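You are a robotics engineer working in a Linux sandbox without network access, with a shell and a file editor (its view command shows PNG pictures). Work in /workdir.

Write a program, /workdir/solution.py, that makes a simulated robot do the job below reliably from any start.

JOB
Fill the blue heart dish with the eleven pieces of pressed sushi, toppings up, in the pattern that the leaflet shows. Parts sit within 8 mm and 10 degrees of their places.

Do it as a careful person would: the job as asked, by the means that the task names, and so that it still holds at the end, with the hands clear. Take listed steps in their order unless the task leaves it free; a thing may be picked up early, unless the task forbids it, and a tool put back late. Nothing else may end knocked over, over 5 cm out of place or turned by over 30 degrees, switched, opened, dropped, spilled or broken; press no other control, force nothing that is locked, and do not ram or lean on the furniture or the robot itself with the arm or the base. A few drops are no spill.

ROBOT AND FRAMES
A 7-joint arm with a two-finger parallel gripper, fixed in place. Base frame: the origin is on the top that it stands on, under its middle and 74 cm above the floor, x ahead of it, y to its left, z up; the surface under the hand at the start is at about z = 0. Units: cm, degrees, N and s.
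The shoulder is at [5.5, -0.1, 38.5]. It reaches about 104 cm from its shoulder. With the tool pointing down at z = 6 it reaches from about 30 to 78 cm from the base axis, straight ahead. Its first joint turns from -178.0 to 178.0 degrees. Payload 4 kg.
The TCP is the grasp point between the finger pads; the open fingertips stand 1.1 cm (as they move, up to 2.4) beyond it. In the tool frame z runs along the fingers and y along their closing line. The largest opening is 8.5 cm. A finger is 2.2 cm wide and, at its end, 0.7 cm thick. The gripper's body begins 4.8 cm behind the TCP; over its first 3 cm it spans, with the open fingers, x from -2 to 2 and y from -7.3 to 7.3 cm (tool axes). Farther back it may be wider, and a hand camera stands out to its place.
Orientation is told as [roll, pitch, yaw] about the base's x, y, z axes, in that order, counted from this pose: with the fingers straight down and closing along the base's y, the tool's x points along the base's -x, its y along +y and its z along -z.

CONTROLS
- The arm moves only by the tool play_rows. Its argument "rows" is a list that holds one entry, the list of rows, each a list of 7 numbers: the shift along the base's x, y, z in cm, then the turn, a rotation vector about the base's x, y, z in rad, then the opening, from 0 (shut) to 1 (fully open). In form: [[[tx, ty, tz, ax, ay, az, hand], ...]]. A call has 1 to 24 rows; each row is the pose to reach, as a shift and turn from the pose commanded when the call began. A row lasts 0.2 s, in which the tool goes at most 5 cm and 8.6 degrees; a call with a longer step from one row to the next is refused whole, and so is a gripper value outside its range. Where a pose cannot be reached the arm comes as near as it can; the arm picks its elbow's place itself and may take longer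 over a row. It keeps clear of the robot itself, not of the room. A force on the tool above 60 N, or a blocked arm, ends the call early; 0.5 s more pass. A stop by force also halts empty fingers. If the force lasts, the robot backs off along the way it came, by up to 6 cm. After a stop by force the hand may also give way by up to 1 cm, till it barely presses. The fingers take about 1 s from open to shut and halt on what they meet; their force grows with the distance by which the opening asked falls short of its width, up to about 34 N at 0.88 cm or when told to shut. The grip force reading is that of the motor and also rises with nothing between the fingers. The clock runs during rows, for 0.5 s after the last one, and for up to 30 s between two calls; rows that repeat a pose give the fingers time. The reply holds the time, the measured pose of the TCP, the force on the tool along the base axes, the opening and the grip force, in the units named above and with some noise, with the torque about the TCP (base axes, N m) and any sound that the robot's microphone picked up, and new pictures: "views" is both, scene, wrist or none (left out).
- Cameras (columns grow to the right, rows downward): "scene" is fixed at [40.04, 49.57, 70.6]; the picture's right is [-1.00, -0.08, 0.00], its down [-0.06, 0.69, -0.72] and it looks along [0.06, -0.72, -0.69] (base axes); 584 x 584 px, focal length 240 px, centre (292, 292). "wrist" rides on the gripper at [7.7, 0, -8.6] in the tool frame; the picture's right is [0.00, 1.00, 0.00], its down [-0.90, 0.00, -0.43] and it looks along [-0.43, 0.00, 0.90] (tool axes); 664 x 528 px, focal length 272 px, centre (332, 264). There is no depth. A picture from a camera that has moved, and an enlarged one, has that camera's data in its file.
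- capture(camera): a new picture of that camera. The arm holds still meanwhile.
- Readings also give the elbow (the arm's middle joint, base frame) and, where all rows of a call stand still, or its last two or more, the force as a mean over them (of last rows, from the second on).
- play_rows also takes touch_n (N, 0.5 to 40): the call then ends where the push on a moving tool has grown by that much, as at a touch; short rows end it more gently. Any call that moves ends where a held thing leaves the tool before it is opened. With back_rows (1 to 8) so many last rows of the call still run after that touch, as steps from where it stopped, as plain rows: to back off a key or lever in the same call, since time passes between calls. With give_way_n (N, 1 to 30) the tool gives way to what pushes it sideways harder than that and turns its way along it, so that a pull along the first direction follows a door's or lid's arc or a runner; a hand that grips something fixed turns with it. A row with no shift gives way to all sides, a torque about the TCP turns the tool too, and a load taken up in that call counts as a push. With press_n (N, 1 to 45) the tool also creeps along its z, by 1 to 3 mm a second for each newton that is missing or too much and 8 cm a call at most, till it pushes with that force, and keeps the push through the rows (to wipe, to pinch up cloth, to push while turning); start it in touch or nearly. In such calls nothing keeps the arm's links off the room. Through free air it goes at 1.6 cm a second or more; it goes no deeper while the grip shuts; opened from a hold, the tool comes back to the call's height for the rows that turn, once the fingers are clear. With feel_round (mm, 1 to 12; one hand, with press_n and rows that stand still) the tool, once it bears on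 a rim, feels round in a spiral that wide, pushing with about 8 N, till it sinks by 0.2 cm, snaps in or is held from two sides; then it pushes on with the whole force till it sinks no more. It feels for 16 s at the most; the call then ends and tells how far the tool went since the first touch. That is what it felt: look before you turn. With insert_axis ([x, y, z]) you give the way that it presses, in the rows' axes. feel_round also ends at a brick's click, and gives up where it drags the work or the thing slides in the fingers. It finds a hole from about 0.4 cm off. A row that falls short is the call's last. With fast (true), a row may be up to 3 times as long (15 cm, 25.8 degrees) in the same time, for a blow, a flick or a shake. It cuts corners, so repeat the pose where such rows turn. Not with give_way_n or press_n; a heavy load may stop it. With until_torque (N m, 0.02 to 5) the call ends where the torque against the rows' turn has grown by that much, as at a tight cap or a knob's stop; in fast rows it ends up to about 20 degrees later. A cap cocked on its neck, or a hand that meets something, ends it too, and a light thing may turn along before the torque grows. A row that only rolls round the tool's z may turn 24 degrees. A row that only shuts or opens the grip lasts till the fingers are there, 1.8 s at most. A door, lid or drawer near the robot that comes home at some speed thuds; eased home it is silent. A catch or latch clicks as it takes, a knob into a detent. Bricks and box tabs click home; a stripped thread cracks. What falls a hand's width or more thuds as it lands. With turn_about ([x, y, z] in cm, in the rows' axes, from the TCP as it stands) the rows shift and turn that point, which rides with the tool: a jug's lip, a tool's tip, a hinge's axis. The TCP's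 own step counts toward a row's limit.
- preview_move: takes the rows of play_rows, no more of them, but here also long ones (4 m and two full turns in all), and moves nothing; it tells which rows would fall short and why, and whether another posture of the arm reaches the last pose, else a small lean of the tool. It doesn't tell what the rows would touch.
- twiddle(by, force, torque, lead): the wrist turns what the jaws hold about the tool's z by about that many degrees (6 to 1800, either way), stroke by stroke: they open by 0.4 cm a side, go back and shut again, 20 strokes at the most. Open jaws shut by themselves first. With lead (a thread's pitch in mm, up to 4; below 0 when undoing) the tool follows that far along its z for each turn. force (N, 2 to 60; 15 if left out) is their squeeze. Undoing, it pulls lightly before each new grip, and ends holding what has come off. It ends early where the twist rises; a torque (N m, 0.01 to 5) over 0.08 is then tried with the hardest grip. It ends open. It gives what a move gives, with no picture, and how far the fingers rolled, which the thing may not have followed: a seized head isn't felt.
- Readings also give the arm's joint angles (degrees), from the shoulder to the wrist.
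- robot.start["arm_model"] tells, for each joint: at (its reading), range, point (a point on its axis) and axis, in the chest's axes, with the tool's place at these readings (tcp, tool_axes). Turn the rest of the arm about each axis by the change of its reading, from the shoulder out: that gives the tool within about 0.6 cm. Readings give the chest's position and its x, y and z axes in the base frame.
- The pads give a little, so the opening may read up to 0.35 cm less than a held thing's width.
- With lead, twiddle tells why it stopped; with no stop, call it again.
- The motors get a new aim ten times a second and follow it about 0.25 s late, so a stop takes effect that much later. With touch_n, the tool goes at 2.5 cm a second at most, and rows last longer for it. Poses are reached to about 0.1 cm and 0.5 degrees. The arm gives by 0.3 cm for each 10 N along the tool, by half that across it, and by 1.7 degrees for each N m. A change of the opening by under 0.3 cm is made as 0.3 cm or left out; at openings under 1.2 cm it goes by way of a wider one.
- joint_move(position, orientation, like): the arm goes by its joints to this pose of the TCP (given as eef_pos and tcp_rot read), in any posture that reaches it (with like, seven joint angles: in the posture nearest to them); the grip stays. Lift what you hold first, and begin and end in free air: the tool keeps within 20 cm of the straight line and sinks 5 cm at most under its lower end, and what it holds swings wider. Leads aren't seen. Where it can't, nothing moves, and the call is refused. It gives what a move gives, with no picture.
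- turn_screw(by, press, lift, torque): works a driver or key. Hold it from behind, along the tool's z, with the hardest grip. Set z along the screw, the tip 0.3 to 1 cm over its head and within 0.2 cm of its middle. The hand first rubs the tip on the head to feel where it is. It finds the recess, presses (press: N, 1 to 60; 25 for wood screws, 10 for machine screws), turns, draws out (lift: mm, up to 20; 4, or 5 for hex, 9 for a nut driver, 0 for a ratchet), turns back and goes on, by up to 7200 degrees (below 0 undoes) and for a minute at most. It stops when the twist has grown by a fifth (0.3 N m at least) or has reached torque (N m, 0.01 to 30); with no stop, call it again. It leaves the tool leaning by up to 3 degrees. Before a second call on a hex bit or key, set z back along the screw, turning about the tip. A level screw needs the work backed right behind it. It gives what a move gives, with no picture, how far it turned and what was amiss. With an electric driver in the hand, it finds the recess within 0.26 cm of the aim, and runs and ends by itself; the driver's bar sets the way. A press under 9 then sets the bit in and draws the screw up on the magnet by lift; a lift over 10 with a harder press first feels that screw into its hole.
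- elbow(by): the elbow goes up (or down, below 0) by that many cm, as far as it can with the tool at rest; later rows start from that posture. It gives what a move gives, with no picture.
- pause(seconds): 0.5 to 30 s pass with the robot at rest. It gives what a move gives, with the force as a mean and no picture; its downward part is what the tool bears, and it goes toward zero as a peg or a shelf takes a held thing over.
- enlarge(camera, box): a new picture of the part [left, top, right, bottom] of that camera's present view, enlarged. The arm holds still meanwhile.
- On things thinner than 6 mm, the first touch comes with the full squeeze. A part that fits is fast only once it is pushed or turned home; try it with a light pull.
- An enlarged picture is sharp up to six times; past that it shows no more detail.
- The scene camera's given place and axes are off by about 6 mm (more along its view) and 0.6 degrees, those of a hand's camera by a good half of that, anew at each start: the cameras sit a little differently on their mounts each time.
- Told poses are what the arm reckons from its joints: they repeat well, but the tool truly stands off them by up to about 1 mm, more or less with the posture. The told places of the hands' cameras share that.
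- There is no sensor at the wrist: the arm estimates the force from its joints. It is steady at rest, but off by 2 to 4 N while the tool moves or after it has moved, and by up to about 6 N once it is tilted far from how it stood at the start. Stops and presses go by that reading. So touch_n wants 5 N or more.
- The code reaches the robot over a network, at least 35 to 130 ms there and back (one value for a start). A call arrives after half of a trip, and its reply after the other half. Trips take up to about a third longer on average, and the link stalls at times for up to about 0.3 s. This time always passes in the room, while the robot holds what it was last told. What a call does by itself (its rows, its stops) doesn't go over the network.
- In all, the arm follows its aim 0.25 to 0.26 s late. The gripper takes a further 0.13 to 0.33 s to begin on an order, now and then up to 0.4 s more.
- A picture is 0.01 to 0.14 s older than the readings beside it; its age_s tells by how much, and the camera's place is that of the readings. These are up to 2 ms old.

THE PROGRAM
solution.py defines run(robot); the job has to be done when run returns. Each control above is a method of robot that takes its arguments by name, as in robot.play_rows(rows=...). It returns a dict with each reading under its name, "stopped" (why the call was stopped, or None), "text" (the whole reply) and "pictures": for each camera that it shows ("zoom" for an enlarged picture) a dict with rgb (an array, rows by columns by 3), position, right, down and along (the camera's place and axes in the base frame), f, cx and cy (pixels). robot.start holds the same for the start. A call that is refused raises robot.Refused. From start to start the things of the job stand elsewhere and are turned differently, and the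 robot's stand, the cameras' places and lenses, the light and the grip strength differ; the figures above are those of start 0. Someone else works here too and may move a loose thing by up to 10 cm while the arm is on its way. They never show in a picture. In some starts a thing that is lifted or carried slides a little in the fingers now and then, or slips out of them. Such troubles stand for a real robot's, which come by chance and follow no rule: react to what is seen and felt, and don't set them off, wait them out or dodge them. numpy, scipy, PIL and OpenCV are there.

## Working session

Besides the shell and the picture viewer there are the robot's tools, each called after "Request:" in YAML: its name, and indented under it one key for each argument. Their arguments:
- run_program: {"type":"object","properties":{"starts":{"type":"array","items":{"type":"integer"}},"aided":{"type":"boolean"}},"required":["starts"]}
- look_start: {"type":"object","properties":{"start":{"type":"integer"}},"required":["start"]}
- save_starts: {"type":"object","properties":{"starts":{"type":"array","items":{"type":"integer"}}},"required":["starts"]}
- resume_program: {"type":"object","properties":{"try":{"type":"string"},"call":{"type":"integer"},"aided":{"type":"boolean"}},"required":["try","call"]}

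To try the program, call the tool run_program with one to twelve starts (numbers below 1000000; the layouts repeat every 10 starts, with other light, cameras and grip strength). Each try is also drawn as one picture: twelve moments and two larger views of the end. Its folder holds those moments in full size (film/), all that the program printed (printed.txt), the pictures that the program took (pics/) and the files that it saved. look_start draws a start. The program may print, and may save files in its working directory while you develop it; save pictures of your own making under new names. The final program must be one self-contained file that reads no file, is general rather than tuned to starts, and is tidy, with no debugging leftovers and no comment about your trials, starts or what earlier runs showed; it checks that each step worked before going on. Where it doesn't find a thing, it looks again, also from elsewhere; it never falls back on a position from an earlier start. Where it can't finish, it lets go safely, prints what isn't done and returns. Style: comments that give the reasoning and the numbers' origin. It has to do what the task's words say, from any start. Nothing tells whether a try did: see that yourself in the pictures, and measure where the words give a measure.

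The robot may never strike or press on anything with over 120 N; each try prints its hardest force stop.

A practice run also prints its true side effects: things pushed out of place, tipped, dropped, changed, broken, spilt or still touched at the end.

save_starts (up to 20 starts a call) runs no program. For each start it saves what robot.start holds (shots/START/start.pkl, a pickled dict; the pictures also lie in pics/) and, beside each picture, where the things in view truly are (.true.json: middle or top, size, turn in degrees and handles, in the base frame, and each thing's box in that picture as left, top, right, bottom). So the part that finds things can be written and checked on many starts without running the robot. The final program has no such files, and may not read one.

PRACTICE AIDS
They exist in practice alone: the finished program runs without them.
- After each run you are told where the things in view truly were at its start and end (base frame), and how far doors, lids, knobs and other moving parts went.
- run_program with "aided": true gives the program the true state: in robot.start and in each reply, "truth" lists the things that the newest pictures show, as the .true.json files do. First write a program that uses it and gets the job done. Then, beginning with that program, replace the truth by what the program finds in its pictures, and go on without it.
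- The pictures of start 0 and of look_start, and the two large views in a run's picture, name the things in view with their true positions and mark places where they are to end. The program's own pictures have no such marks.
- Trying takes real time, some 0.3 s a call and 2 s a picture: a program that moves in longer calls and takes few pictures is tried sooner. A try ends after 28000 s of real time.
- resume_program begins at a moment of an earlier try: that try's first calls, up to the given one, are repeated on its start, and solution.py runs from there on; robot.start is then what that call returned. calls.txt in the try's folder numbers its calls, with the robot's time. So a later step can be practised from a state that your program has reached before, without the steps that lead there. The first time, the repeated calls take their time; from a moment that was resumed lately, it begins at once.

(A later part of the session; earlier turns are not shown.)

```bash
cd /workdir && sed -n 1,420p job.py
```

```text
# ---------------------------------------------------------------- moving

# A tool pose is x, y, z of the TCP; the heading of the camera's side; the pitch about the closing
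# line, which leans the wrist towards that heading; and the roll, which is that line's own slope.
FULL_GAP = 8.5
AXIS = np.array([6.0, 0.0])      # where the first joint's axis meets the table
WRIST_BACK, WRIST_LEAST = 31.0, 24.8     # the wrist lies this far behind the TCP, and folds no nearer to AXIS
HIGH = 32.0                      # a TCP this high clears the leaflet (26.5)
FELT = 0.35                      # a motor force from which on the jaws hold something; empty they read 0.1 N


class GiveUp(Exception):
    """The job cannot go on."""


def azimuth(xy):
    return np.degrees(np.arctan2(xy[1] - AXIS[1], xy[0] - AXIS[0]))


def tool_axes(tool):
    return Rotation.from_euler("ZXY", tool[[3, 5, 4]], degrees=True).as_matrix() * [1, -1, -1]


def wrist_from_axis(tool):
    return tool[:2] - WRIST_BACK * tool_axes(tool)[:2, 2] - AXIS


def shifted(tool, x, y, z):
    return tool + [x, y, z, 0, 0, 0]


def at_height(tool, z):
    return shifted(tool, 0, 0, z - tool[2])


def in_reach(tool):
    """The pose, moved outwards as far as the wrist needs it."""
    wrist = wrist_from_axis(tool)
    return shifted(tool, *(wrist * max(0, WRIST_LEAST / np.linalg.norm(wrist) - 1)), 0)


def upright(tool, z):
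    return in_reach(np.array([*tool[:2], z, tool[3], 0, 0]))


def drawn_back(tool, rise):
    """The pose moved back along the fingers until it is that much higher."""
    along = tool_axes(tool)[:, 2]
    return shifted(tool, *(along * rise / along[2]))


def between(start, goal, step, turn_step):
    """Even steps from one pose to another, the last of which is the goal."""
    count = int(max(np.linalg.norm((goal - start)[:3]) / step, np.abs(goal - start)[3:].sum() / turn_step)) + 1
    return np.linspace(start, goal, count + 1)[1:]


class Arm:
    """Keeps track of the commanded pose, since rows count from that and not from the measured one."""

    def __init__(self, robot):
        self.robot, self.reply = robot, robot.start
        self.gap, self.mount = FULL_GAP, np.zeros(6)
        # The last joint tells how the hand is wound up, which the orientation alone does not.
        self.tool = np.array([0, 0, 0, azimuth(robot.start["eef_pos"]) + robot.start["joint angles"][6], 0, 0])
        self.take_measured_pose()

    def take_measured_pose(self):
        axes = Rotation.from_euler("xyz", self.reply["tcp_rot"], degrees=True).as_matrix() * [-1, -1, 1]
        heading, roll, pitch = Rotation.from_matrix(axes).as_euler("ZXY", degrees=True)
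        self.tool = np.array([*self.reply["eef_pos"], self.tool[3] + wrap(heading - self.tool[3]), pitch, roll])

    def path(self, goals, step, turn_step):
        """One call's poses on the way through the goals, each with the number of goals passed by then."""
        path, last = [], self.tool
        for number, goal in enumerate(goals):
            for via in [*map(in_reach, between(last, goal, step, turn_step)[:-1]), goal]:
                path += [(tool, number) for tool in between(last, via, step + 0.4, turn_step)]
                last = via
            path[-1] = goal, number + 1
        return path[:24]

    def rows(self, path, gap):
        rows, before = [], np.zeros(3)
        for tool, _ in path:
            spin = Rotation.from_matrix(tool_axes(tool) @ tool_axes(self.tool).T).as_rotvec()
            if np.linalg.norm(spin - before) > np.pi:    # past half a turn the vector would flip
                spin *= 1 - 2 * np.pi / np.linalg.norm(spin)
            rows.append([*(tool[:3] - self.tool[:3]), *spin, gap / FULL_GAP])
            before = spin
        return [rows]

    def reaches(self, goals, gap):
        """Whether the arm can go through these poses without meeting its limits or its own stand."""
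        try:
            return "would fall short" not in self.robot.preview_move(rows=self.rows(self.path(goals, 20, 60), gap))
        except self.robot.Refused:
            return False

    def mind_elbow(self):
        """Left to itself the elbow wanders sideways, towards the walls; in free air it is put back on top."""
        aside = turn(self.reply["elbow"][:2] - AXIS, -azimuth(AXIS + wrist_from_axis(self.tool)))[1]
        if abs(aside) > 12 and self.tool[2] > 6:
            self.robot.elbow(by=25)

    def mind_wrist(self):
        """Near the table the wrist is almost straight and may come out of that flipped by half a turn,
        which leaves the hand no room to turn. This flips it back; the hand swings out by some 10 cm."""
        if abs(self.reply["joint angles"][4]) > 90:
            turned = Rotation.from_matrix(tool_axes(self.tool) * [-1, 1, -1]).as_euler("xyz", degrees=True)
            plain = [azimuth(self.tool), 25, 0, 130, 0, 25, self.tool[3] - azimuth(self.tool)]
            with suppress(self.robot.Refused):
                self.reply = self.robot.joint_move(position=list(self.tool[:3]), orientation=list(turned), like=plain)
                self.take_measured_pose()

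    def go(self, *goals, gap=None, step=4.0, **options):
        """Moves through the goals, step cm a row. False if it does not get there."""
        self.gap = self.gap if gap is None else gap
        goals, stops = list(goals), 0
        while goals and stops < 6:
            path = self.path(goals, step, 8.4)
            self.reply = self.robot.play_rows(rows=self.rows(path, self.gap), **options)
            stopped = self.reply["stopped"]
            if not stopped and np.linalg.norm(self.reply["eef_pos"] - path[-1][0][:3]) < 0.5:
                self.tool, goals = path[-1][0], goals[path[-1][1]:]
                self.mind_elbow()
                continue
            self.take_measured_pose()
            # With so light a grip a reported loss may be none; the next picture decides.
            if stopped and "left the tool" not in str(stopped):
                return False
            reached = min(path, key=lambda p: np.linalg.norm(p[0] - self.tool))[1]
            goals, stops = goals[min(reached, len(goals) - 1):], stops + 1
            if not stopped and self.tool[2] > 6:         # fell short at the robot's own stand: go round it
                goals.insert(0, shifted(self.tool, *(1.5 * unit(azimuth(self.tool))), 0))
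        return not goals

    def travel(self, goal, z, **options):
        """Goes to the goal, or as near as the arm reaches, no lower than z: up, across, then down."""
        z = max(z, min(self.tool[2], goal[2]))
        ways = [at_height(self.tool, z)] * int(self.tool[2] < z) + [at_height(goal, z)] * int(goal[2] < z)
        for _ in range(2):
            if self.go(*ways, goal, **options) or not self.reply["stopped"]:
                return
            ways = [upright(self.tool, z + 3), at_height(goal, z + 3)]
        raise GiveUp(f"the arm is stopped on its way ({self.reply['stopped']})")

    def feels(self):
        """Whether the jaws press on something, by a mean of the motor's force, which is noisy."""
        return np.mean([self.reply["grasp_force"]] + [self.robot.pause(seconds=0.5)["grasp_force"] for _ in range(2)]) > FELT

    def look(self, point=None, half=0.0):
        """The wrist picture: all of it, or enlarged to half cm around a point."""
        if point is None:
            return View(self.robot.capture(camera="wrist")["pictures"]["wrist"], self.mount, self.gap)
        lens = self.robot.start["pictures"]["wrist"]
        size = np.array(lens["rgb"].shape[1::-1])
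        q = CAMERA_AXES @ ((point - self.tool[:3]) @ tool_axes(self.tool) - CAMERA_AT)
        radius = np.minimum(lens["f"] * half / max(q[2], 1) * size / size[1], size / 2)
        middle = np.clip([lens["cx"], lens["cy"]] + lens["f"] * q[:2] / max(q[2], 1), radius, size - radius)
        box = [int(v) for v in (*(middle - radius), *(middle + radius))]
        return View(self.robot.enlarge(camera="wrist", box=box)["pictures"]["zoom"], self.mount, self.gap)

    def hand(self):
        """1 if the camera is swung to the left of the arm, else -1."""
        return 1 if self.tool[3] > azimuth(self.tool) else -1

    def over(self, xy, z, swing=None):
        """A pose from which the camera looks down on xy. It sees 19 degrees ahead of straight down and
        35 back to the fingers, so it stands 8 ahead. swing is its heading from the radial one."""
        if swing is None:
            swing = np.clip(self.tool[3] - azimuth(self.tool), -100, 100)
        heading = azimuth(xy) + swing
        back = CAMERA_AT[0] - (z - CAMERA_AT[2] - RIM_Z) * np.tan(np.radians(8))
        return in_reach(np.array([*(xy - back * unit(heading)), z, heading, 0, 0]))


# ---------------------------------------------------------------- planning

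# The leaflet's pattern in the dish's frame, in its order: four fans, two bars, five squares.
Slot = namedtuple("Slot", "kind xy yaw")
FAN = LOBE / 2 - 0.025           # a fan's middle from the lobe's: half its box and a 0.1 joint
SLOTS = [Slot("salmon", (LOBE + FAN, -FAN), -90), Slot("salmon", (-FAN, LOBE + FAN), 90),
         Slot("tuna", (LOBE + FAN, FAN), 0), Slot("tuna", (FAN, LOBE + FAN), 0),
         Slot("cucumber", (CELL / 2, -CELL), 0), Slot("cucumber", (-CELL, CELL / 2), 90),
         Slot("radish", (-CELL, -CELL), 0), Slot("nori", (0, 0), 0),
         Slot("egg", (CELL, 0), 0), Slot("egg", (0, CELL), 0), Slot("radish", (CELL, CELL), 0)]
TOP_Z = FLOOR_Z + HEIGHT
WALL = LOBE + 0.29               # the rim's inner edge from a lobe's middle

# Where a shape is gripped, its width there, and the headings that close on it so. A fan is taken
# from its apex to the middle of its arc, for its weight lies on that line.
Hold = namedtuple("Hold", "at width sides")
HOLD = dict(fan=Hold((-0.61, -0.61), 4.5, (135, -45)), bar=Hold((0, 0), 3.1, (0, 180)),
            square=Hold((0, 0), 3.1, (0, 90, 180, 270)))
# All lines along which a fallen piece can be gripped: a point, the direction, the width, a cost.
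# Taken by a side and the end of its arc, a fan hangs lopsided and tends to swing: a last resort.
LINES = dict(fan=[((-0.61, -0.61), (1, 1, 0), 4.5, 0), ((0, 0), (1, -1, 0), 6.3, 8), ((-0.3, -0.3), (0, 0, 1), HEIGHT, 15),
                  ((0, -1.3), (1, 0, 0), 4.7, 60), ((-1.3, 0), (0, 1, 0), 4.7, 60)],
             bar=[((0, 0), (0, 1, 0), 3.1, 0), ((0, 0), (1, 0, 0), 6.4, 5), ((0, 0), (0, 0, 1), HEIGHT, 15)],
             square=[((0, 0), (0, 1, 0), 3.1, 0), ((0, 0), (1, 0, 0), 3.1, 0), ((0, 0), (0, 0, 1), HEIGHT, 15)])
# Closed further than 1 mm under a thing's width the jaws may press with 20 N, and rice dents from
# 7 N on. 1 mm gives about 1 N, under which a heavy piece creeps down a little while it is carried.
SQUEEZE = 0.1
PLAY = 1.0                       # the jaws open this much wider than the piece
CARRY_TIPS = TOP_Z + HEIGHT + 0.3        # even a piece hanging from the very tips clears the others
# Points of the gripper's body and of the camera, in the tool frame.
BODY = np.array([(x, y, -4.8) for x in (-2, 0, 2) for y in (-7.3, -4.5, 0, 4.5, 7.3)] + [(10, -1.5, -7.5), (10, 1.5, -7.5)])

LEANS = [(pitch, 0) for pitch in range(-55, 26, 5)] + [(0, -45), (0, 45)]        # pitch and roll at which to let a stray go

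Grasp = namedtuple("Grasp", "cost side pitch depth spin")
TOO_HARD = 40                    # a grasp's cost from which on it is not tried


def in_dish(dish, local):
    """A pose in the dish's frame, in the base frame."""
    return flat(dish[:2] + turn(local[:2], dish[3]), local[2], dish[3] + local[3])


def wall_room(xy):
    """How far points of the dish's frame lie inside its wall."""
    x, y = xy[..., 0], xy[..., 1]
    return np.maximum(*(np.minimum(a + WALL, WALL - np.hypot(np.maximum(a - LOBE, 0), b)) for a, b in ((x, y), (y, x))))


def best_place(number, filled):
    """The pose in the dish that shares a slot's spare room evenly between the wall, the pieces that
    are there and those still to come."""
    slot = SLOTS[number]
    points = turn(OUTLINE[SHAPE[slot.kind]].points[:, :2], slot.yaw)
    others = [(SHAPE[s.kind], filled.get(k, flat(s.xy, TOP_Z, s.yaw))) for k, s in enumerate(SLOTS) if k != number]

    def crowding(xy):
        gaps = [wall_room(xy + points).min()] + [-depth_in(shape, pose, xy + points).max() for shape, pose in others]
        return np.exp(-np.array(gaps) / 0.1).sum()

    options = dict(initial_simplex=slot.xy + 0.1 * CORNERS[:3], xatol=0.005, fatol=1e-3)
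    return flat(minimize(crowding, slot.xy, method="Nelder-Mead", options=options).x, TOP_Z, slot.yaw)


def tool_for(shape, pose, side, pitch, depth):
    """The tool pose that holds a level piece with the fingertips depth under its top."""
    middle = pose[:2] + turn(HOLD[shape].at, pose[3])
    heading = azimuth(middle) + wrap(pose[3] + side - azimuth(middle))
    tips = np.array([*(middle - depth / 2 * np.tan(np.radians(pitch)) * unit(heading)), pose[2] - depth, heading, pitch, 0])
    return shifted(tips, *(-tool_axes(tips)[:, 2] * fingertip(HOLD[shape].width)))


def dip(pitch):
    """How far a pitched fingertip's corner reaches under its middle."""
    return PAD_HALF * abs(np.sin(np.radians(pitch)))


def tilt_cost(angle):
    """What it costs to let a piece go at that tilt. Under 53 degrees it falls upright by itself. One
    that lies on its topping can only be brought onto its side in one go, and needs a second."""
    return 0.02 * angle ** 2 if angle < 48 else 100 + 0.02 * (angle - 90) ** 2


def hand_points(width):
    """Points of the hand, with those that the fingers sweep as they close to that width. A finger
    is 0.7 thick at its tip and thickens from there."""
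    return np.vstack([BODY, [(x, y * (width / 2 + k * (PLAY / 2 + 0.8 + 0.6 * back)), fingertip(width) - back)
                             for x, y, k, back in product(np.linspace(-PAD_HALF, PAD_HALF, 4), (-1, 1),
                                                          (0, 0.33, 0.67, 1), (0, 0.6, 1.3, 2.5))]])


# ---------------------------------------------------------------- the job

# Places to look round from (distance from AXIS, azimuth). The first five overlap so that all
# within easy reach is seen twice; the others serve when something is still missing.
FAR = 50                         # further out the hand would come near the walls
STATIONS = [AXIS + r * unit(a) for r, angles in ((33, (-75, -50, -25, 0, 25)), (FAR, (35, 15, -5, -25, -50, -75)),
                                                 (33, (-100, -62, -37, -12, 12, 50, 75))) for a in angles]
# Places round a fallen piece that show it from above and some 25 degrees aslant from four sides:
# outwards, to the left, and the camera's swing.
RING = [(0, 20, 90), (18, 0, 90), (0, 0, 0), (-14, 0, -90), (0, -20, -90)]
SURE = 0.7                       # the support of a true outline; chance edges give less


class Job:
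    def __init__(self, robot):
        self.arm = Arm(robot)
        self.dish = self.leaflet = None
        self.filled = {}                 # slot number: pose in the dish's frame
        self.loose = {kind: [] for kind in SHAPE}        # poses of the pieces still to be fetched
        self.strays = []                 # kinds and footprints of those that cannot be fetched as they lie
        self.trail = {kind: [] for kind in SHAPE}        # where the last piece of a kind was handled
        self.colours = {name: [rgb * RANDOM.lognormal(0, 0.06, (20, 3))] for name, rgb in PLAIN_RGB.items()}
        self.tray_places = []            # where the pieces stood at first
        self.home = None                 # the tool pose at which to set down the piece in the hand
        self.failures = 0                # attempts in a row that filled no slot
        self.hunts = {kind: 0 for kind in SHAPE}         # searches for a kind since it last filled a slot

    # -- what stands where

    def placed(self):
        return [(SLOTS[k].kind, in_dish(self.dish, local)) for k, local in self.filled.items()]

    def blockers(self):
        return [(SHAPE[kind], pose) for kind, pose in self.placed()]

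    def known(self):
        return self.placed() + self.strays + [(kind, pose) for kind, poses in self.loose.items() for pose in poses]

    def is_taken(self, xy, margin):
        """Whether a place lies within margin of a known piece."""
        return any(depth_in(SHAPE[kind], pose, xy) > -margin for kind, pose in self.known())

    def dish_room(self, xy):
        return wall_room(turn(xy - self.dish[:2], -self.dish[3]))

    def dish_middle(self):
        return place(np.array([[1.5, 1.5, 0]]), self.dish)[0]

    def slot_pose(self, number):
        return in_dish(self.dish, flat(SLOTS[number].xy, TOP_Z, SLOTS[number].yaw))

    def wanted(self, kind):
        """The free slots for a kind of piece."""
        return [k for k, slot in enumerate(SLOTS) if slot.kind == kind and k not in self.filled]

    def missing(self):
        """The kinds that have more free slots than known loose pieces."""
        return [kind for kind in SHAPE if len(self.loose[kind]) < len(self.wanted(kind))]

    def ground(self, xy, but=None):
        """The height of the highest thing known to lie under each point, but for the piece at that pose."""
        room = self.dish_room(xy)
        height = np.select([room > 0.25, room > -0.6], [FLOOR_Z, RIM_Z], TRAY_Z)
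        for kind, pose in self.known():
            if pose is not but and np.linalg.norm(xy - pose[:2], axis=1).min() < 4:
                height = np.maximum(height, pose[2] * (depth_in(SHAPE[kind], pose, xy) > -0.2))
        return height

    def learn_colours(self, view, kind, pose):
        for name, samples in zip((kind, "rice"), view.samples(SHAPE[kind], pose)):
            self.colours[name].append(samples)

    # -- looking round

    def stations(self, near=None):
        """Pictures from high up, one after another: the five main ones first, or those nearest a place."""
        arm, spots = self.arm, list(STATIONS)
        if near is not None:
            spots.sort(key=lambda xy: np.linalg.norm(xy - near))
        elif azimuth(arm.tool) > azimuth(spots[2]):
            spots[:5] = spots[4::-1]
        swing = 90 * arm.hand()          # the picture's long side lies radially
        for xy in spots:
            arm.travel(arm.over(xy, HIGH, swing), HIGH, gap=FULL_GAP, step=4.5)
            yield arm.look()

    def find_dish(self, near=None):
        """Looks round until two views agree on the dish, as they do not on its picture in the leaflet."""
        views, sightings = [], []
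        for view in self.stations(near):
            views.append(view)
            for _, start in view.search("dish", view.eye[:2], 22, RIM_Z)[:1]:
                if snap([view], OUTLINE["dish"], start, [0.25, 0.25, 0.5, 1.5, 0, 0])[1] > 0.55:
                    sightings.append(start)
            for a, b in combinations(sightings[::-1], 2):
                if np.linalg.norm(a[:2] - b[:2]) < 2 and abs(wrap(a[3] - b[3])) < 10:
                    self.dish = a
                    return views
        raise GiveUp("the dish is not to be found")

    def calibrate(self):
        """Finds the camera's true mount from the dish, seen from two sides, two heights and aside."""
        arm = self.arm
        for _ in range(3):
            middle, hand, views = self.dish_middle(), arm.hand(), []
            for aside, z, swing in ((9, 28, 90), (-9, 28, 90), (0, 15, 90), (0, 17, 0), (0, 15, -90)):
                arm.travel(arm.over(middle[:2] + hand * aside * unit(azimuth(middle) + 90), z, hand * swing), z)
                views.append(arm.look(middle, 12))
            mount, dish, misfit = fit_mount(views, self.dish)
            if misfit < 0.05:            # more means that the dish was moved meanwhile
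                arm.mount[:], self.dish = mount, dish
                return
            self.find_dish(middle[:2])
        raise GiveUp("the views of the dish do not agree")

    def survey(self, views):
        """Looks round until each free slot has a piece. A piece counts once two views agree on it
        at a piece's height, which those printed on the upright leaflet never do."""
        sightings, seen = [], []
        for view in chain(views, self.stations()):
            seen.append(view)
            found = [(score, shape, pose) for shape in SKIN
                     for score, pose in view.search(shape, view.eye[:2], 33, TRAY_Z + HEIGHT, least=0.62)]
            found.sort(key=lambda f: -f[0])
            for rank, (_, shape, pose) in enumerate(found):
                if self.is_taken(pose[:2], 1) or self.dish_room(pose[:2]) > -1 \
                        or any(depth_in(s, p, pose[:2]) > -1 for _, s, p in found[:rank]):
                    continue
                for kind in [k for k in self.missing() if SHAPE[k] == shape and view.coloured_like(k, pose)]:
                    if any(k == kind and np.linalg.norm(eye - view.eye) > 6 and np.linalg.norm((p - pose)[:2]) < 0.7
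                           and abs(wrap(p[3] - pose[3], PERIOD[shape])) < 13 for k, p, eye in sightings):
                        self.loose[kind].append(pose)
                        self.tray_places.append(pose[:2])
                        break
                    sightings.append((kind, pose, view.eye))
            if not self.missing():
                break
        self.leaflet = find_leaflet(seen[:8])

    def look_at_dish(self, swing=None):
        """Measures the dish anew from above, and returns that view."""
        arm = self.arm
        for attempt in range(4):
            arm.travel(arm.over(self.dish_middle()[:2], 16, swing), 12)
            arm.mind_wrist()
            view = arm.look(self.dish_middle(), 11.5)
            dish, support = snap([view], OUTLINE["dish"], self.dish, [0.25, 0.25, 0, 1.5, 0, 0], self.blockers())
            if support > SURE - 0.05 * attempt:          # a fallen piece may hide some of the rim
                self.dish = dish
                return view
```

```bash
cd /workdir && sed -n 420,820p job.py
```

```text
                return view
            self.find_dish(self.dish[:2])
        raise GiveUp("the dish does not show clearly")

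    def in_slot(self, number, pose):
        """A piece's pose in the dish's frame if it sits in that slot, with a margin on 8 mm and 10 degrees."""
        kind, xy, yaw = SLOTS[number]
        local, off = turn(pose[:2] - self.dish[:2], -self.dish[3]), wrap(pose[3] - self.dish[3] - yaw, PERIOD[SHAPE[kind]])
        sits = np.linalg.norm(local - xy) < 0.65 and abs(off) < 8 and abs(pose[2] - TOP_Z) < 0.3 and tilt(pose) < 6
        return flat(local, TOP_Z, yaw + off) if sits else None

    def inspect(self, numbers):
        """Checks the pieces in these slots. Glare may hide one, so a doubt gets a look from the other side."""
        found = {}
        for swing in (None, -70 * self.arm.hand()):
            view = self.look_at_dish(swing)
            for number in set(numbers) - set(found):
                kind = SLOTS[number].kind
                pose, support = snap([view], sunk(SHAPE[kind]), self.slot_pose(number), [0.3, 0.3, 0, 4, 0, 0])
                local = self.in_slot(number, pose)
                if local is not None and support > SURE and view.coloured_like(kind, pose, burnt=True):
                    found[number] = local
            if len(found) == len(numbers):
                break
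        self.filled = found

    # -- fetching a piece

    def strain(self, tool):
        """The cost of a pose for the arm."""
        swing, reach, axes = abs(tool[3] - azimuth(tool)), np.linalg.norm(tool[:2] - AXIS), tool_axes(tool)
        wrist = tool[:3] - WRIST_BACK * axes[:, 2]
        # A wound-up hand, and near the base the camera towards it.
        cost = (swing / 90) ** 4 + 100 * (swing > 168) + 0.1 * max(0, swing - 50) * max(0, 24 - reach)
        # A wrist too near the base, also once the hand has drawn back, or leant aside: both swing the elbow out.
        cost += 100 * max(0, WRIST_LEAST - min(np.linalg.norm(wrist_from_axis(t)) for t in (tool, drawn_back(tool, 5))))
        cost += (turn(wrist[:2] - AXIS, -azimuth(tool))[1] / 8) ** 4
        # Far from the food there may be a wall.
        cost += 20 * max(0, np.linalg.norm(wrist[:2] - [tool[:2], self.dish[:2], *self.tray_places], axis=1).min() - 17)
        if self.leaflet is not None:     # the hand keeps 2 cm from it, and the wrist, which is thicker, 7
            normal, offset = self.leaflet
            room = min(((tool[:3] + BODY @ axes.T) @ normal).min() - 2, wrist @ normal - 7)
            cost += np.clip(8 * (offset - room), 0, 30)  # no veto, since the plane is wider than the leaflet
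        return cost

    def lowest_tips(self, shape, pose, side):
        """How far down the open fingers can go beside a piece: to just over what lies under them."""
        inner = HOLD[shape].width / 2
        feet = np.array([[x, s * y] for x in np.linspace(-PAD_HALF, PAD_HALF, 5) for s in (-1, 1)
                         for y in np.linspace(inner, inner + PLAY / 2 + 0.9, 4)])
        return max(self.ground(pose[:2] + turn(HOLD[shape].at + turn(feet, side), pose[3]), pose).max(), FLOOR_Z) + 0.13

    def plan(self, pose, number):
        """The grasps that take a piece to a slot, the easiest first. The pitch stays, so the piece stays level."""
        shape, grasps = SHAPE[SLOTS[number].kind], []
        for side, spin in product(HOLD[shape].sides, range(0, 360, PERIOD[shape])):
            end = self.slot_pose(number) + [0, 0, 0, spin, 0, 0]
            # A deep grip is the safer, but where the tips must stay over the neighbours the piece
            # has that much further to drop. Squares are light and hold at less.
            deepest = 1.6 if self.lowest_tips(shape, end, side) < TOP_Z else 1.15 if shape == "square" else 1.35
            room = pose[2] - self.lowest_tips(shape, pose, side)
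            for pitch in range(-32, 33, 2):
                depth = min(deepest, room - dip(pitch))
                cost = sum(self.strain(tool_for(shape, p, side, pitch, depth)) for p in (pose, end))
                cost += abs(pitch) / 2 + 10 * (deepest - depth) + 100 * (depth < 0.7)
                grasps.append(Grasp(cost, side, pitch, depth, spin))
        return sorted(grasps)

    def try_out(self, pose, number):
        """The easiest grasp for which the arm reaches both ends, or None."""
        shape = SHAPE[SLOTS[number].kind]
        for grasp in self.plan(pose, number)[:40]:
            ends = [tool_for(shape, p, *grasp[1:4]) for p in (pose, self.slot_pose(number) + [0, 0, 0, grasp.spin, 0, 0])]
            ways = [drawn_back(end, rise) for end in ends for rise in (9, 0, 9)]
            if grasp.cost < TOO_HARD and self.arm.reaches(ways, HOLD[shape].width + PLAY):
                return grasp
        return None

    def choose(self):
        """The next slot, and the piece for it that also leaves the other slot of its kind a good one.
        Among pieces of one shape the leaflet leaves the order free, so an awkward one can wait."""
        free = [k for k in range(len(SLOTS)) if k not in self.filled]
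        for number in [k for k in free if SHAPE[SLOTS[k].kind] == SHAPE[SLOTS[free[0]].kind]]:
            kind = SLOTS[number].kind
            poses, later = self.loose[kind], [k for k in self.wanted(kind) if k != number]
            costs = [self.plan(pose, number)[0].cost for pose in poses]
            rest = [min((self.plan(p, k)[0].cost for k in later for p in poses if p is not pose), default=0) for pose in poses]
            if min(costs) < TOO_HARD:
                return number, poses.pop(np.argmin(np.where(np.less(costs, TOO_HARD), np.add(costs, rest), np.inf)))
        return free[0], self.loose[SLOTS[free[0]].kind].pop(0)

    def spot(self, view, kind, near, half):
        """The loose piece of that kind that shows nearest to a pose, or None."""
        shape = SHAPE[kind]
        starts = [pose for _, pose in view.search(shape, near[:2], half, near[2], least=0.56)]
        for start in sorted(starts, key=lambda p: np.linalg.norm(p[:2] - near[:2])):
            if view.coloured_like(kind, start, burnt=half < 3) and not self.is_taken(start[:2], 1):
                pose, support = snap([view], OUTLINE[shape], start, [0.15, 0.15, 0.25, 3, 0, 0], self.blockers())
                if support > 0.6:
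                    pose[3] = near[3] + wrap(pose[3] - near[3], PERIOD[shape])
                    return pose
        return None

    def close_in(self, number, pose):
        """Comes to rest just over a piece. Someone may be moving it, so it has to show at the same
        place from further up and from there. Returns its pose and the grasp, or None."""
        arm, kind = self.arm, SLOTS[number].kind
        shape = SHAPE[kind]
        for _ in range(6):
            self.trail[kind] = [pose[:2]]
            grasp = self.try_out(pose, number)
            if grasp is None:
                return None
            arm.travel(drawn_back(tool_for(shape, pose, *grasp[1:4]), 11), 12, gap=HOLD[shape].width + PLAY)
            before, pose = pose, self.spot(arm.look(), kind, pose, 10.5)
            if pose is None:
                return None
            if np.linalg.norm(pose[:2] - before[:2]) > 0.7 or abs(pose[3] - before[3]) > 12:
                continue
            arm.go(drawn_back(tool_for(shape, pose, *grasp[1:4]), 4))
            view = arm.look(pose[:3], 5)
            closer = self.spot(view, kind, pose, 2)
            if closer is not None and np.linalg.norm(closer[:2] - pose[:2]) < 0.4:
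                self.learn_colours(view, kind, closer)
                return closer, grasp
        return None

    def pick(self, tool, width, rise, spare):
        """Goes down from rise over a pose, or to within spare of it, and closes until the motor feels the piece."""
        arm = self.arm
        if not arm.go(drawn_back(tool, rise), step=2):
            return False
        if not arm.go(tool, step=1, touch_n=8):          # a tray's rim, say
            arm.go(drawn_back(arm.tool, 0.4), step=1)
        if np.linalg.norm(arm.tool[:3] - tool[:3]) < spare:
            for squeeze in SQUEEZE + 0.05 * np.arange(7):        # a piece may be dented, and so narrower
                arm.go(arm.tool, gap=width - squeeze)
                if arm.feels():
                    self.home = arm.tool
                    return True
                arm.go(arm.tool, gap=width + PLAY)       # the jaws make no steps under 0.3
        arm.go(drawn_back(arm.tool, rise), step=2)
        return False

    # -- setting it in

    def in_hand(self, view, kind, expected, side):
        """The held piece's pose, or None. The pads keep it centred and narrow it by up to 0.3; it
        mainly slides down, and may turn."""
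        shape, ahead, across = SHAPE[kind], unit(self.arm.tool[3]), unit(self.arm.tool[3] + 90)
        points, normals, sort = OUTLINE[shape]
        line = np.r_[unit(side + 90), 0]
        inwards = np.outer((points - [*HOLD[shape].at, 0]) @ line, line) / HOLD[shape].width
        spread = [[*(0.12 * ahead), 0, 0, 0, 0], [*(0.1 * across), 0, 0, 0, 0], [0, 0, 0.45, 0, 0, 0],
                  [0, 0, 0, 3, 0, 0], [0, 0, 0, 0, *(2 * across)]]
        pose, support = max((snap([view], Outline(points - by * inwards, normals, sort), expected, spread)
                             for by in (0.05, 0.17, 0.3)), key=lambda fit: fit[1])
        if support > 0.6 and view.coloured_like(kind, pose, burnt=True):
            self.learn_colours(view, kind, pose)
            return pose
        if not self.arm.feels():
            self.home = None
        # If the light hides the piece time after time, it is set in by feel; the check after that remains.
        return expected if self.home is not None and self.failures > 1 else None

    def dish_under_hand(self, view, held):
        """The dish's pose from what shows of its rim and its pieces, or None if it has been moved."""
        parts = [OUTLINE["dish"]]
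        for number, local in self.filled.items():
            points, normals, sort = OUTLINE[SHAPE[SLOTS[number].kind]]
            parts.append((place(points, local - [0, 0, RIM_Z, 0, 0, 0]), place(normals, local * [0, 0, 0, 1, 0, 0]), sort))
        whole = Outline(*map(np.concatenate, zip(*parts)))
        dish, support = snap([view], whole, self.dish, [0.08, 0.08, 0, 0.3, 0, 0], self.blockers() + [held])
        # Fingers and shadows cost some support, but a dish that stands elsewhere gets under 0.3.
        return dish if support > 0.4 else self.dish if self.failures > 1 else None

    def measure(self, kind, expected, side):
        """The held piece's pose and the dish's, from one picture; None if either is not where it should be."""
        view = self.arm.look(expected[:3] + [*(1.5 * unit(self.arm.tool[3])), 0], 8)
        held = self.in_hand(view, kind, expected, side)
        dish = None if held is None else self.dish_under_hand(view, (SHAPE[kind], held))
        return (None, None) if dish is None else (held, dish)

    def set_in(self, number, grasp, depth):
        """Carries the held piece to its slot and lets go. False if it is still held, or was lost."""
        arm, kind = self.arm, SLOTS[number].kind
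        shape = SHAPE[kind]
        local = best_place(number, self.filled) + [0, 0, 0, grasp.spin, 0, 0]
        expected = at_height(in_dish(self.dish, local), CARRY_TIPS + dip(grasp.pitch) + depth)
        hover = tool_for(shape, expected, grasp.side, grasp.pitch, depth)
        self.trail[kind] = list(np.linspace(hover[:2], arm.tool[:2], 3))
        arm.go(shifted(arm.tool, 0, 0, 1), step=1)
        if not arm.go(drawn_back(arm.tool, max(0, hover[2] - arm.tool[2])), hover, step=3):
            return False
        held, dish = self.measure(kind, shifted(expected, 0, 0, -0.25), grasp.side)
        if held is None:
            return False
        target = in_dish(dish, local)
        twist = target[3] - held[3]
        tips = self.lowest_tips(shape, target, grasp.side)
        down = min(CARRY_TIPS - max(tips, RIM_Z + 0.13), held[2] - TOP_Z - 0.1)
        above = np.array([*(target[:2] + turn(hover[:2] - held[:2], twist)), hover[2] - 0.1, hover[3] + twist, *hover[4:]])
        arm.go(above, step=1)
        arm.go(at_height(above, hover[2] - down), step=0.6)
        # A piece that has caught on something is pushed up or tilted in the fingers, and the dish
        # may have been moved even now.
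        expected = flat(target[:2], held[2] - down, target[3])
        lowered, _ = self.measure(kind, expected, grasp.side)
        fits = lowered is not None and lowered[2] < expected[2] + 0.35 and np.linalg.norm(lowered[:2] - expected[:2]) < 0.35
        if fits:
            arm.go(arm.tool, arm.tool, gap=HOLD[shape].width + 0.7)
            self.home = None
        arm.go(above, step=1.5)
        return fits

    def set_down(self):
        """Sets down whatever is in the hand at its home, slowly and by touch, and clears it."""
        if self.home is not None:
            arm, home, self.home = self.arm, self.home, None
            z = max(arm.tool[2], home[2] + 4.5)
            arm.go(at_height(arm.tool, z), drawn_back(home, z - home[2]), drawn_back(home, 2), step=3)
            arm.go(shifted(home, 0, 0, 0.1), step=0.6, touch_n=8)
            arm.go(arm.tool, arm.tool, gap=min(arm.gap + PLAY, FULL_GAP))
            arm.go(drawn_back(arm.tool, 5), step=2)

    def fill(self):
        """One attempt at the next slot."""
        number, pose = self.choose()
        shape, found = SHAPE[SLOTS[number].kind], self.close_in(number, pose)
        if found is None:
            return
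        pose, grasp = found
        tool = tool_for(shape, pose, *grasp[1:4])
        if self.pick(tool, HOLD[shape].width, grasp.depth + 0.5, grasp.depth - 0.6) \
                and self.set_in(number, grasp, grasp.depth - (self.arm.tool[2] - tool[2])):
            aslant = self.arm.look(self.slot_pose(number)[:3], 5)
            self.inspect([*self.filled, number])
            # From above, a piece that rests on an edge looks much like one that is down.
            if number in self.filled and snap([aslant], sunk(shape), in_dish(self.dish, self.filled[number]),
                                              [0.06, 0.06, 0, 0.5, 0, 0])[1] < 0.6:
                del self.filled[number]
        else:
            self.set_down()
            self.look_at_dish()
        self.failures += 1
        if number in self.filled:
            self.failures = self.hunts[SLOTS[number].kind] = 0

    # -- getting a piece back

    def ring(self, centre):
        """Enlarged views of a place from all round."""
        arm, views = self.arm, []
        for out, left, swing in RING[::arm.hand()]:
            xy = centre[:2] + turn([out, left], azimuth(centre)) - AXIS
            arm.travel(arm.over(AXIS + xy * min(1, FAR / np.linalg.norm(xy)), HIGH, swing), HIGH, step=4.5)
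            views.append(arm.look(centre, 8))
        return views

    def hunt(self, kind):
        """The pose of a piece that is not where it should be: sought where it was last handled, in
        the dish, and then all over the table. A likely blob from above gets a closer look."""
        arm, shape, tried = self.arm, SHAPE[kind], []
        palettes = {name: palette(samples) for name, samples in self.colours.items()}
        places = self.trail[kind] + [self.dish_middle()[:2]]
        for xy in places + sorted(STATIONS[:12], key=lambda xy: np.linalg.norm(xy - places[0])):
            arm.travel(arm.over(xy, HIGH), HIGH, gap=FULL_GAP, step=4.5)
            centre = np.r_[xy, TRAY_Z + HEIGHT]
            view = arm.look(centre, 13)
            blobs = cv2.GaussianBlur(evidence(view, palettes, kind, self.known(), centre, 0).max(2), (0, 0),
                                     0.7 * view.scale(centre), borderType=cv2.BORDER_CONSTANT)
            peaks = np.argwhere((blobs == maximum_filter(blobs, int(3 * view.scale(centre)))) & (blobs > 0.15))
            for ray in view.rays(peaks[np.argsort(-blobs[tuple(peaks.T)])][:2, ::-1]):
                centre = view.eye + ray * (centre[2] - view.eye[2]) / ray[2]
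                if any(np.linalg.norm(centre - other) < 1.5 for other in tried):
                    continue
                tried.append(centre)
                views = self.ring(centre)
                maps = [evidence(v, palettes, kind, self.known(), centre, 6) for v in views]
                pose, merit = locate(views, maps, shape, centre)
                if merit > 0.3:          # whether it lies level, the edges of its top tell more finely
                    level, support = snap(views, sunk(shape), flat(pose[:2], pose[2], pose[3]), [0.15, 0.15, 0.15, 3, 0, 0])
                    return level if tilt(pose) < 20 and support > 0.65 else pose
        raise GiveUp(f"a {kind} piece is not to be found")

    def clearance(self, tool, width):
        points = tool[:3] + hand_points(width) @ tool_axes(tool).T
        return (points[:, 2] - self.ground(points[:, :2])).min()

    def grips(self, shape, pose):
        """Ways to grip a piece however it lies: cost, tool pose and width. The nearer to its middle the
        pads lie, the less it swings between them, so the tips go as far past that as there is room."""
        for at, line, width, cost in LINES[shape]:
            middle, end = place(np.array([[*at, -HEIGHT / 2]]) + [[0, 0, 0], line], pose)
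            for y, pitch in product(np.outer([1, -1], end - middle) / np.linalg.norm(line), range(-45, 31, 5)):
                heading = azimuth(middle) + wrap(np.degrees(np.arctan2(-y[0], y[1])) - azimuth(middle))
                tips = np.array([*middle, heading, pitch, np.degrees(np.arcsin(y[2].clip(-1, 1)))])
                for past in (0.8, 0.55, 0.3, 0.05, -0.2, -0.45) if abs(tips[5]) < 40 else ():
                    tool = shifted(tips, *(tool_axes(tips)[:, 2] * (past - fingertip(width))))
                    if self.clearance(tool, width) > 0.15 and self.strain(tool) < 2 * TOO_HARD:
                        yield cost + self.strain(tool) + (pitch / 12) ** 2 + (tips[5] / 10) ** 2 + 15 * (0.8 - past), tool, width
                        break

    def relay(self, kind, pose):
        """Takes a piece to a free place on a tray and leans it towards upright on the way.

        Gripped by its faces it is rolled instead. What has failed before should not come up again
        and again, so the more searches the piece has needed, the more chance has a say."""
        arm, shape = self.arm, SHAPE[kind]
        body = place(SKIN[shape].points, pose)
        frame = place(np.eye(3), pose) - pose[:3]        # the piece's own axes, as rows

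        def carried(grip, xy, swing, lean):
            """The tool pose that holds the piece 0.4 over a tray at xy, and the piece's axes there."""
            tool = np.array([0, 0, 0, azimuth(xy) + swing, *lean])
            rotation = tool_axes(grip) @ tool_axes(tool).T
            points = (body - grip[:3]) @ rotation
            return shifted(tool, *(xy - points.mean(0)[:2]), TRAY_Z + 0.4 - points[:, 2].min()), frame @ rotation

        turns = []
        for cost, grip, width in self.grips(shape, pose):
            cost += RANDOM.exponential(6 * (self.hunts[kind] - 1))
            for lean in LEANS:
                left = np.degrees(np.arccos(carried(grip, pose[:2], 0, lean)[1][2, 2].clip(-1, 1)))
                turns.append((cost + tilt_cost(left) + (np.hypot(*lean) / 12) ** 2, grip, width, lean))
        places = [xy for xy in self.tray_places + [pose[:2]] if not self.is_taken(xy, 3.5) and self.dish_room(xy) < -4]
        options = []
        for (cost, grip, width, lean), xy, swing in product(sorted(turns, key=lambda t: t[0])[:60], places, range(-150, 151, 30)):
            (end, axes), way = carried(grip, xy, swing, lean), np.linalg.norm(xy - pose[:2])
            # Left on its side, it is easiest to stand up with the topping away from the robot.
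            cost -= 15 * (axes[2, 2] < 0.6) * (axes[2, :2] @ unit(azimuth(xy)) - 1)
            options.append((cost + self.strain(end) + 0.1 * way + 20 * (way < 2), grip, width, xy, swing, lean))
        for _, grip, width, xy, swing, lean in sorted(options, key=lambda o: o[0])[:300]:
            end, axes = carried(grip, xy, swing, lean)
            lands = flat(xy, TRAY_Z + HEIGHT, np.degrees(np.arctan2(axes[0, 1], axes[0, 0])))
            # The hand turns about the vertical while it is upright, for then it sweeps least.
            ways = [in_reach(drawn_back(grip, 9)), grip, shifted(grip, 0, 0, 6), upright(grip, 11), upright(end, 11), drawn_back(end, 5), end]
            if self.strain(end) < TOO_HARD and self.clearance(end, width) > 0 \
                    and all(self.plan(lands, k)[0].cost < TOO_HARD for k in self.wanted(kind)) and arm.reaches(ways, width + PLAY):
                break
        else:
            raise GiveUp(f"the fingers cannot get at a {kind} piece")
        self.trail[kind] = [pose[:2]]
        arm.travel(ways[0], 14, gap=width + PLAY)
        if self.pick(grip, width, 3, 1.2):
            self.trail[kind] = list(np.linspace(xy, pose[:2], 3))
            end = carried(arm.tool, xy, swing, lean)[0]
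            arm.go(shifted(arm.tool, 0, 0, 1.5), step=0.8)
            if arm.go(*ways[2:-1], step=3):
                self.home = end
            self.set_down()
        arm.go(upright(arm.tool, 12))

    def recover(self):
        """Accounts for the missing pieces. One that cannot be fetched as it lies goes back to a tray,
        the topmost first; so nothing is ever set in on top of a stray."""
        strays = []
        for kind in self.missing():
            pose = self.hunt(kind)
            self.hunts[kind] += 1
            slots = [k for k in self.wanted(kind) if self.in_slot(k, pose) is not None]
            if slots:
                self.filled[slots[0]] = self.in_slot(slots[0], pose)
            # If fetching it from where it lies keeps failing, every third time it is moved.
            elif tilt(pose) == 0 and self.dish_room(pose[:2]) < -2 and self.hunts[kind] % 3 \
                    and all(self.try_out(pose, k) is not None for k in self.wanted(kind)):
                self.loose[kind].append(pose)
            else:
                strays.append((kind, pose))
        if strays:
            bodies = [(kind, pose, place(SKIN[SHAPE[kind]].points, pose)) for kind, pose in strays]
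            *others, (kind, pose, _) = sorted(bodies, key=lambda stray: stray[2][:, 2].mean())
            self.strays = [(k, flat(body.mean(0), body[:, 2].max(), p[3])) for k, p, body in others]
            self.relay(kind, pose)
            self.strays = []
            self.look_at_dish()

    def work(self):
        views = self.find_dish()
        self.calibrate()
        self.survey(views)
        for _ in range(5 * len(SLOTS)):
            if len(self.filled) == len(SLOTS):
                return
            if self.missing():
                self.recover()
            else:
                self.fill()


def run(robot):
    job = Job(robot)
    try:
        job.work()
    except (GiveUp, robot.Refused) as reason:
        print("Stopped:", reason)
    finally:
        job.set_down()
        job.arm.go(at_height(job.arm.tool, max(job.arm.tool[2], 16)))
    missing = [slot.kind for number, slot in enumerate(SLOTS) if number not in job.filled]
    print("Not in place: " + ", ".join(missing) if missing else "All eleven pieces are in place.")
```

```bash
cd /workdir && cat debug.py && cat t18.py && cat off.py && cat ev2.sh && ls runs | tail -20
```

```text
# ---- dev logging
import sys,time,traceback,json
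TJ=open('truth.jsonl','w')
np.set_printoptions(precision=2,suppress=True,linewidth=220)
LOG=open('log.txt','w'); CTX={'n':0,'truth':None,'t':0,'job':None}
def log(*a): print('%5.1f #%d'%(CTX['t'],CTX['n']),*a,file=LOG,flush=True)
class Spy:
    def __init__(s,r): s.r=r; s.start=r.start; s.Refused=r.Refused
    def __getattr__(s,n):
        def f(**k):
            if n=='play_rows' and CTX.get('hook'): CTX['hook'](k)
            r=getattr(s.r,n)(**k); CTX['n']+=1; CTX['t']=r.get('t',CTX['t'])
            if n in('elbow','joint_move'): log('  '+n,CTX.get('j'),'->',np.array(r['joint angles']).round())
            if isinstance(r,dict) and 'joint angles' in r:
                CTX['j']=np.array(r['joint angles']).round(); CTX['jm']=np.maximum(CTX.get('jm',0),abs(CTX['j']))
            if r.get('truth'): CTX['truth']=r['truth']
            if r.get('pictures'):
                c=list(r['pictures'].values())[0]
                print(json.dumps(dict(n=CTX['n'],tag=sys._getframe(2).f_code.co_name,pos=list(map(float,c['position'])),eef=list(map(float,r.get('eef_pos',[]))),gap=float(CTX['job'].arm.gap),truth=r.get('truth')),default=lambda o:np.asarray(o).tolist()),file=TJ,flush=True)
            if r.get('stopped'): log('  STOP',str(r['stopped'])[:70],r.get('eef_pos'),r.get('finger_gap'),r.get('grasp_force'))
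            return r
        return f
def tru(p):
    T=[t for t in CTX['truth'] or [] if 'sushi' in t['name'] and t['name'].split()[0] in SHAPE]
    if not T or p is None: return ''
    t=min(T,key=lambda t:np.linalg.norm(np.array([*t['centre'][:2],t['foot_top_z'][1]])-p[:3]))
    return 'err %s tilt %d'%(np.array([*(p[:2]-t['centre'][:2]),p[2]-t['foot_top_z'][1],wrap(p[3]-t['yaw'],90)]),t['tilt'])
_snap=snap; SN=[]
def snap(*a,**k):
    r=_snap(*a,**k); SN.append((a[2],*r)); return r
_fm=fit_mount
def fit_mount(*a):
    r=_fm(*a); log('mount',r[0],r[1],'%.3f'%r[2],np.array([s[2] for s in SN[-5:]])); return r
def spy(cls,name,show):
    f=getattr(cls,name)
    def g(self,*a,**k):
        n=len(SN); t=time.time(); r=f(self,*a,**k); m=show(self,a,r,SN[n:])
        if m: log(name,*m)
        return r
    setattr(cls,name,g)
spy(Job,'find_dish',lambda s,a,r,sn:(s.dish[:4],len(r),np.array([x[2] for x in sn])))
spy(Job,'survey',lambda s,a,r,sn:({k:[p[:3].round(1).tolist() for p in v] for k,v in s.loose.items()},s.leaflet))
def insp(s,a,r,sn):
    new=[k for k in s.filled if k not in CTX.get('old',{})]; old=CTX.get('old',{}); CTX['old']=dict(s.filled)
    out=['q',' '.join('%d'%(100*x[2]) for x in sn)]
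    for k in new:
        aim=CTX.get('aim',(None,None)); d=s.filled[k]-(aim[1] if aim[0]==k else flat(SLOTS[k].xy,TOP_Z,SLOTS[k].yaw))
        out+=['NEW',k,np.array([*d[:2],wrap(d[3],90)]),tru(in_dish(s.dish,s.filled[k]))]
    for k in a[0]:
        if k not in s.filled: out+=['GONE',k]
        elif k in old and np.linalg.norm((old[k]-s.filled[k])[:2])>.15: out+=['shift',k,(s.filled[k]-old[k])[:2]]
    return out
spy(Job,'inspect',insp)
spy(Job,'fill',lambda s,a,r,sn:('NOTE failure %d'%s.failures if s.failures else '','last q%.2f'%sn[-1][2] if sn else ''))
spy(Job,'hunt',lambda s,a,r,sn:('NOTE',a[0],r,'tilt %d'%tilt(r),['%.2f'%x[2] for x in sn]))
spy(Job,'relay',lambda s,a,r,sn:('NOTE done',))
_lc=locate
def locate(v,m,shape,c):
    r=_lc(v,m,shape,c); mid=place(np.array([[0,0,-1.15]]),r[0])[0]
    T=[t for t in CTX['truth'] or [] if t['name'].split()[0] in SHAPE]
    t=min(T,key=lambda t:np.linalg.norm(t['centre']-mid)) if T else None
    log('NOTE locate',c,'merit %.2f tilt %d'%(r[1],tilt(r[0])),*((t['name'][:6],t['centre'],'err',mid-t['centre'],'tilt',t['tilt']) if t else ())); return r
_pk=Job.pick
def pk(s,tool,w,*a):
    r=_pk(s,tool,w,*a); log('pick' if sys._getframe(1).f_code.co_name=='fill' else 'NOTE relay pick',r if r else 'None',tool,'gap %.2f -> %.2f %.1f N'%(s.arm.gap,s.arm.reply['finger_gap'],s.arm.reply['grasp_force'])); return r
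Job.pick=pk
_sd=Job.set_down
def sd(s):
    if s.home is not None: log('NOTE set_down',s.home)
    _sd(s)
Job.set_down=sd
spy(Job,'spot',lambda s,a,r,sn:(a[1],a[3],'NONE',np.array([x[2] for x in sn])) if r is None else None if a[3]>3 and np.linalg.norm((r-a[2])[:2])<.3 and sn[-1][2]>.8 else (a[1],'d',(r-a[2])[:3],'q%.2f'%sn[-1][2],tru(r)))
spy(Job,'close_in',lambda s,a,r,sn:(a[0],None) if r is None else (a[0],r[0][:4],np.array(r[1])))
def ih(s,a,r,sn):
    d=max(sn,key=lambda x:x[2])[1]-a[2]; h=s.arm.tool[3]
    return ('LOST' if r is None else '',np.array([*turn(d[:2],-h),d[2],d[3],turn(d[4:],-h)[1]]),'q',np.array([x[2] for x in sn]),tru(r))
spy(Job,'in_hand',ih)
spy(Job,'dish_under_hand',lambda s,a,r,sn:('MOVED' if r is None else '',(sn[-1][1]-sn[-1][0])[[0,1,3]],'q%.2f'%sn[-1][2]))
_bp=best_place
def best_place(n,f):
    r=_bp(n,f); CTX['aim']=(n,r.copy()); return r
_init=Job.__init__
def init(s,r): CTX['job']=s; _init(s,r)
Job.__init__=init
def verdict():
    T=CTX['truth']
    D=[t for t in T or [] if t['name']=='heart dish']
    if not D: return
    d=D[0]; o=np.array(d['centre'][:2])-(7.68-4.95*2**.5)*unit(d['yaw']+90); dish=flat(o,2.1,d['yaw']+45); out=[]; bad=0
    for k,sl in enumerate(SLOTS):
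        p=in_dish(dish,flat(sl.xy,TOP_Z,sl.yaw)); C=[t for t in T if t['name'].startswith(sl.kind)]
        if not C: out.append('%d:none'%k); bad+=1; continue
        t=min(C,key=lambda t:np.linalg.norm(t['centre'][:2]-p[:2])); e=np.linalg.norm(t['centre'][:2]-p[:2]); a=wrap(t['yaw']-p[3],PERIOD[SHAPE[sl.kind]])
        b=e>.7 or abs(a)>8 or t['tilt']>5 or abs(t['foot_top_z'][1]-3.1)>.25; bad+=b
        out.append('%s%.1f/%d'%('BAD%d(tilt%d z%.1f) '%(k,t['tilt'],t['foot_top_z'][1]) if b else '',10*e,a))
    log('VERDICT','FAIL' if bad else 'ok',' '.join(out))
_run=run
def run(robot):
    t=time.time()
    try: _run(Spy(robot))
    except Exception: log(traceback.format_exc()); raise
    verdict(); log('real %.0f s'%(time.time()-t),CTX['jm'])
exec(open('off.py').read())
rng=np.random.default_rng(0); P=[[],[]]; N=[[],[]]
for d in ['runs/025_start110','runs/025_start111','runs/025_start113','runs/025_start116','runs/028_start120']:
    m=mount_of(d); R=recs(d)
    for i,r in enumerate(R):
        if r['tag']!='set_in': continue
        low=R[i-1]['tag']=='set_in'
        T=r['truth']; D=[t for t in T if t['name']=='heart dish']
        if not D: continue
        dd=D[0]; dish=flat(np.array(dd['centre'][:2])-(7.68-4.95*2**.5)*unit(dd['yaw']+90),2.1,dd['yaw']+45)
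        S=[t for t in T if t['name'].split()[0] in SHAPE]; H=[t for t in S if t['centre'][2]>2.15]
        if not H: continue
        J=Job.__new__(Job); J.dish=dish; J.filled={}; J.failures=0
        for k in range(11):
            for t in S:
                p=tpose(t)
                if t['name'].startswith(SLOTS[k].kind) and t['centre'][2]<2.1 and J.in_slot(k,p) is not None: J.filled[k]=J.in_slot(k,p)
        held=(SHAPE[H[0]['name'].split()[0]],tpose(H[0])); v=view(r,m)
        def sup(dish):
            J.dish=dish; parts=[OUTLINE['dish']]
            for number, local in J.filled.items():
                points, normals, sort = OUTLINE[SHAPE[SLOTS[number].kind]]
                parts.append((place(points, local - [0, 0, RIM_Z, 0, 0, 0]), place(normals, local * [0, 0, 0, 1, 0, 0]), sort))
            return snap([v],Outline(*map(np.concatenate, zip(*parts))),dish,[.12,.12,0,.5,0,0],J.blockers()+[held])[1]
        P[low].append(sup(dish))
        for _ in range(2): N[low].append(sup(dish+[*(rng.uniform(1,4)*unit(rng.uniform(0,360))),0,rng.normal(0,5),0,0]))
for k in 0,1: print('low',k,'pos',np.sort(P[k])[:12],'neg',np.sort(N[k])[-12:],len(P[k]))
# offline helpers
import json,glob,cv2,numpy as np,time,re
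exec(open('vision.py').read()+open('job.py').read())
np.set_printoptions(precision=2,suppress=True,linewidth=200)
def pic(f):
    c=json.load(open(f[:-4]+'.json')); c['rgb']=cv2.imread(f)[...,::-1].copy(); return c
def mount_of(run):
    l=[x for x in open(run+'/log.txt') if ' mount ' in x][-1]
    return np.array(re.search(r'\[(.*?)\]',l).group(1).split(),float)
def pics(run):
    return sorted([f for f in glob.glob(run+'/pics/*.png') if '/000_' not in f],key=lambda f:int(f.split('/')[-1].split('_')[0]))
def recs(run):
    T=[json.loads(l) for l in open(run+'/truth.jsonl')]
    for t,f in zip(T,pics(run)): t['file']=f
    return T
def view(t,m): return View(pic(t['file']),m,t['gap'])
def tpose(t): return flat(t['centre'][:2],t['foot_top_z'][1],t['yaw'])
for d in "$@"; do echo "== $d $(grep -E 'VERDICT|real' $d/log.txt | cut -c1-120 | tr '\n' ' ') elbows $(grep -c ' elbow ' $d/log.txt)"; grep -E "NOTE|joint_move|STOP|Error|File|LOST|MOVED|GONE|NONE|None|shift" $d/log.txt | grep -v -E "relay NOTE|hunt NOTE" | sed -E 's/NOTE //; s/  +/ /g; s/stopped in row//; s/inspect q.*(GONE|shift)/inspect \1/' | cut -c1-${W:-125} | head -${N:-60}; head -3 $d/printed.txt| grep -v "All eleven" | cut -c1-200; done
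025_start113
025_start115
025_start116
025_start117
025_start118
025_start119
026_start118
027_start117
027_start118
028_start117
028_start118
028_start120
028_start121
029_start0
030_start0
031_start3
031_start6
032_start6
033_start10
033_start3
```

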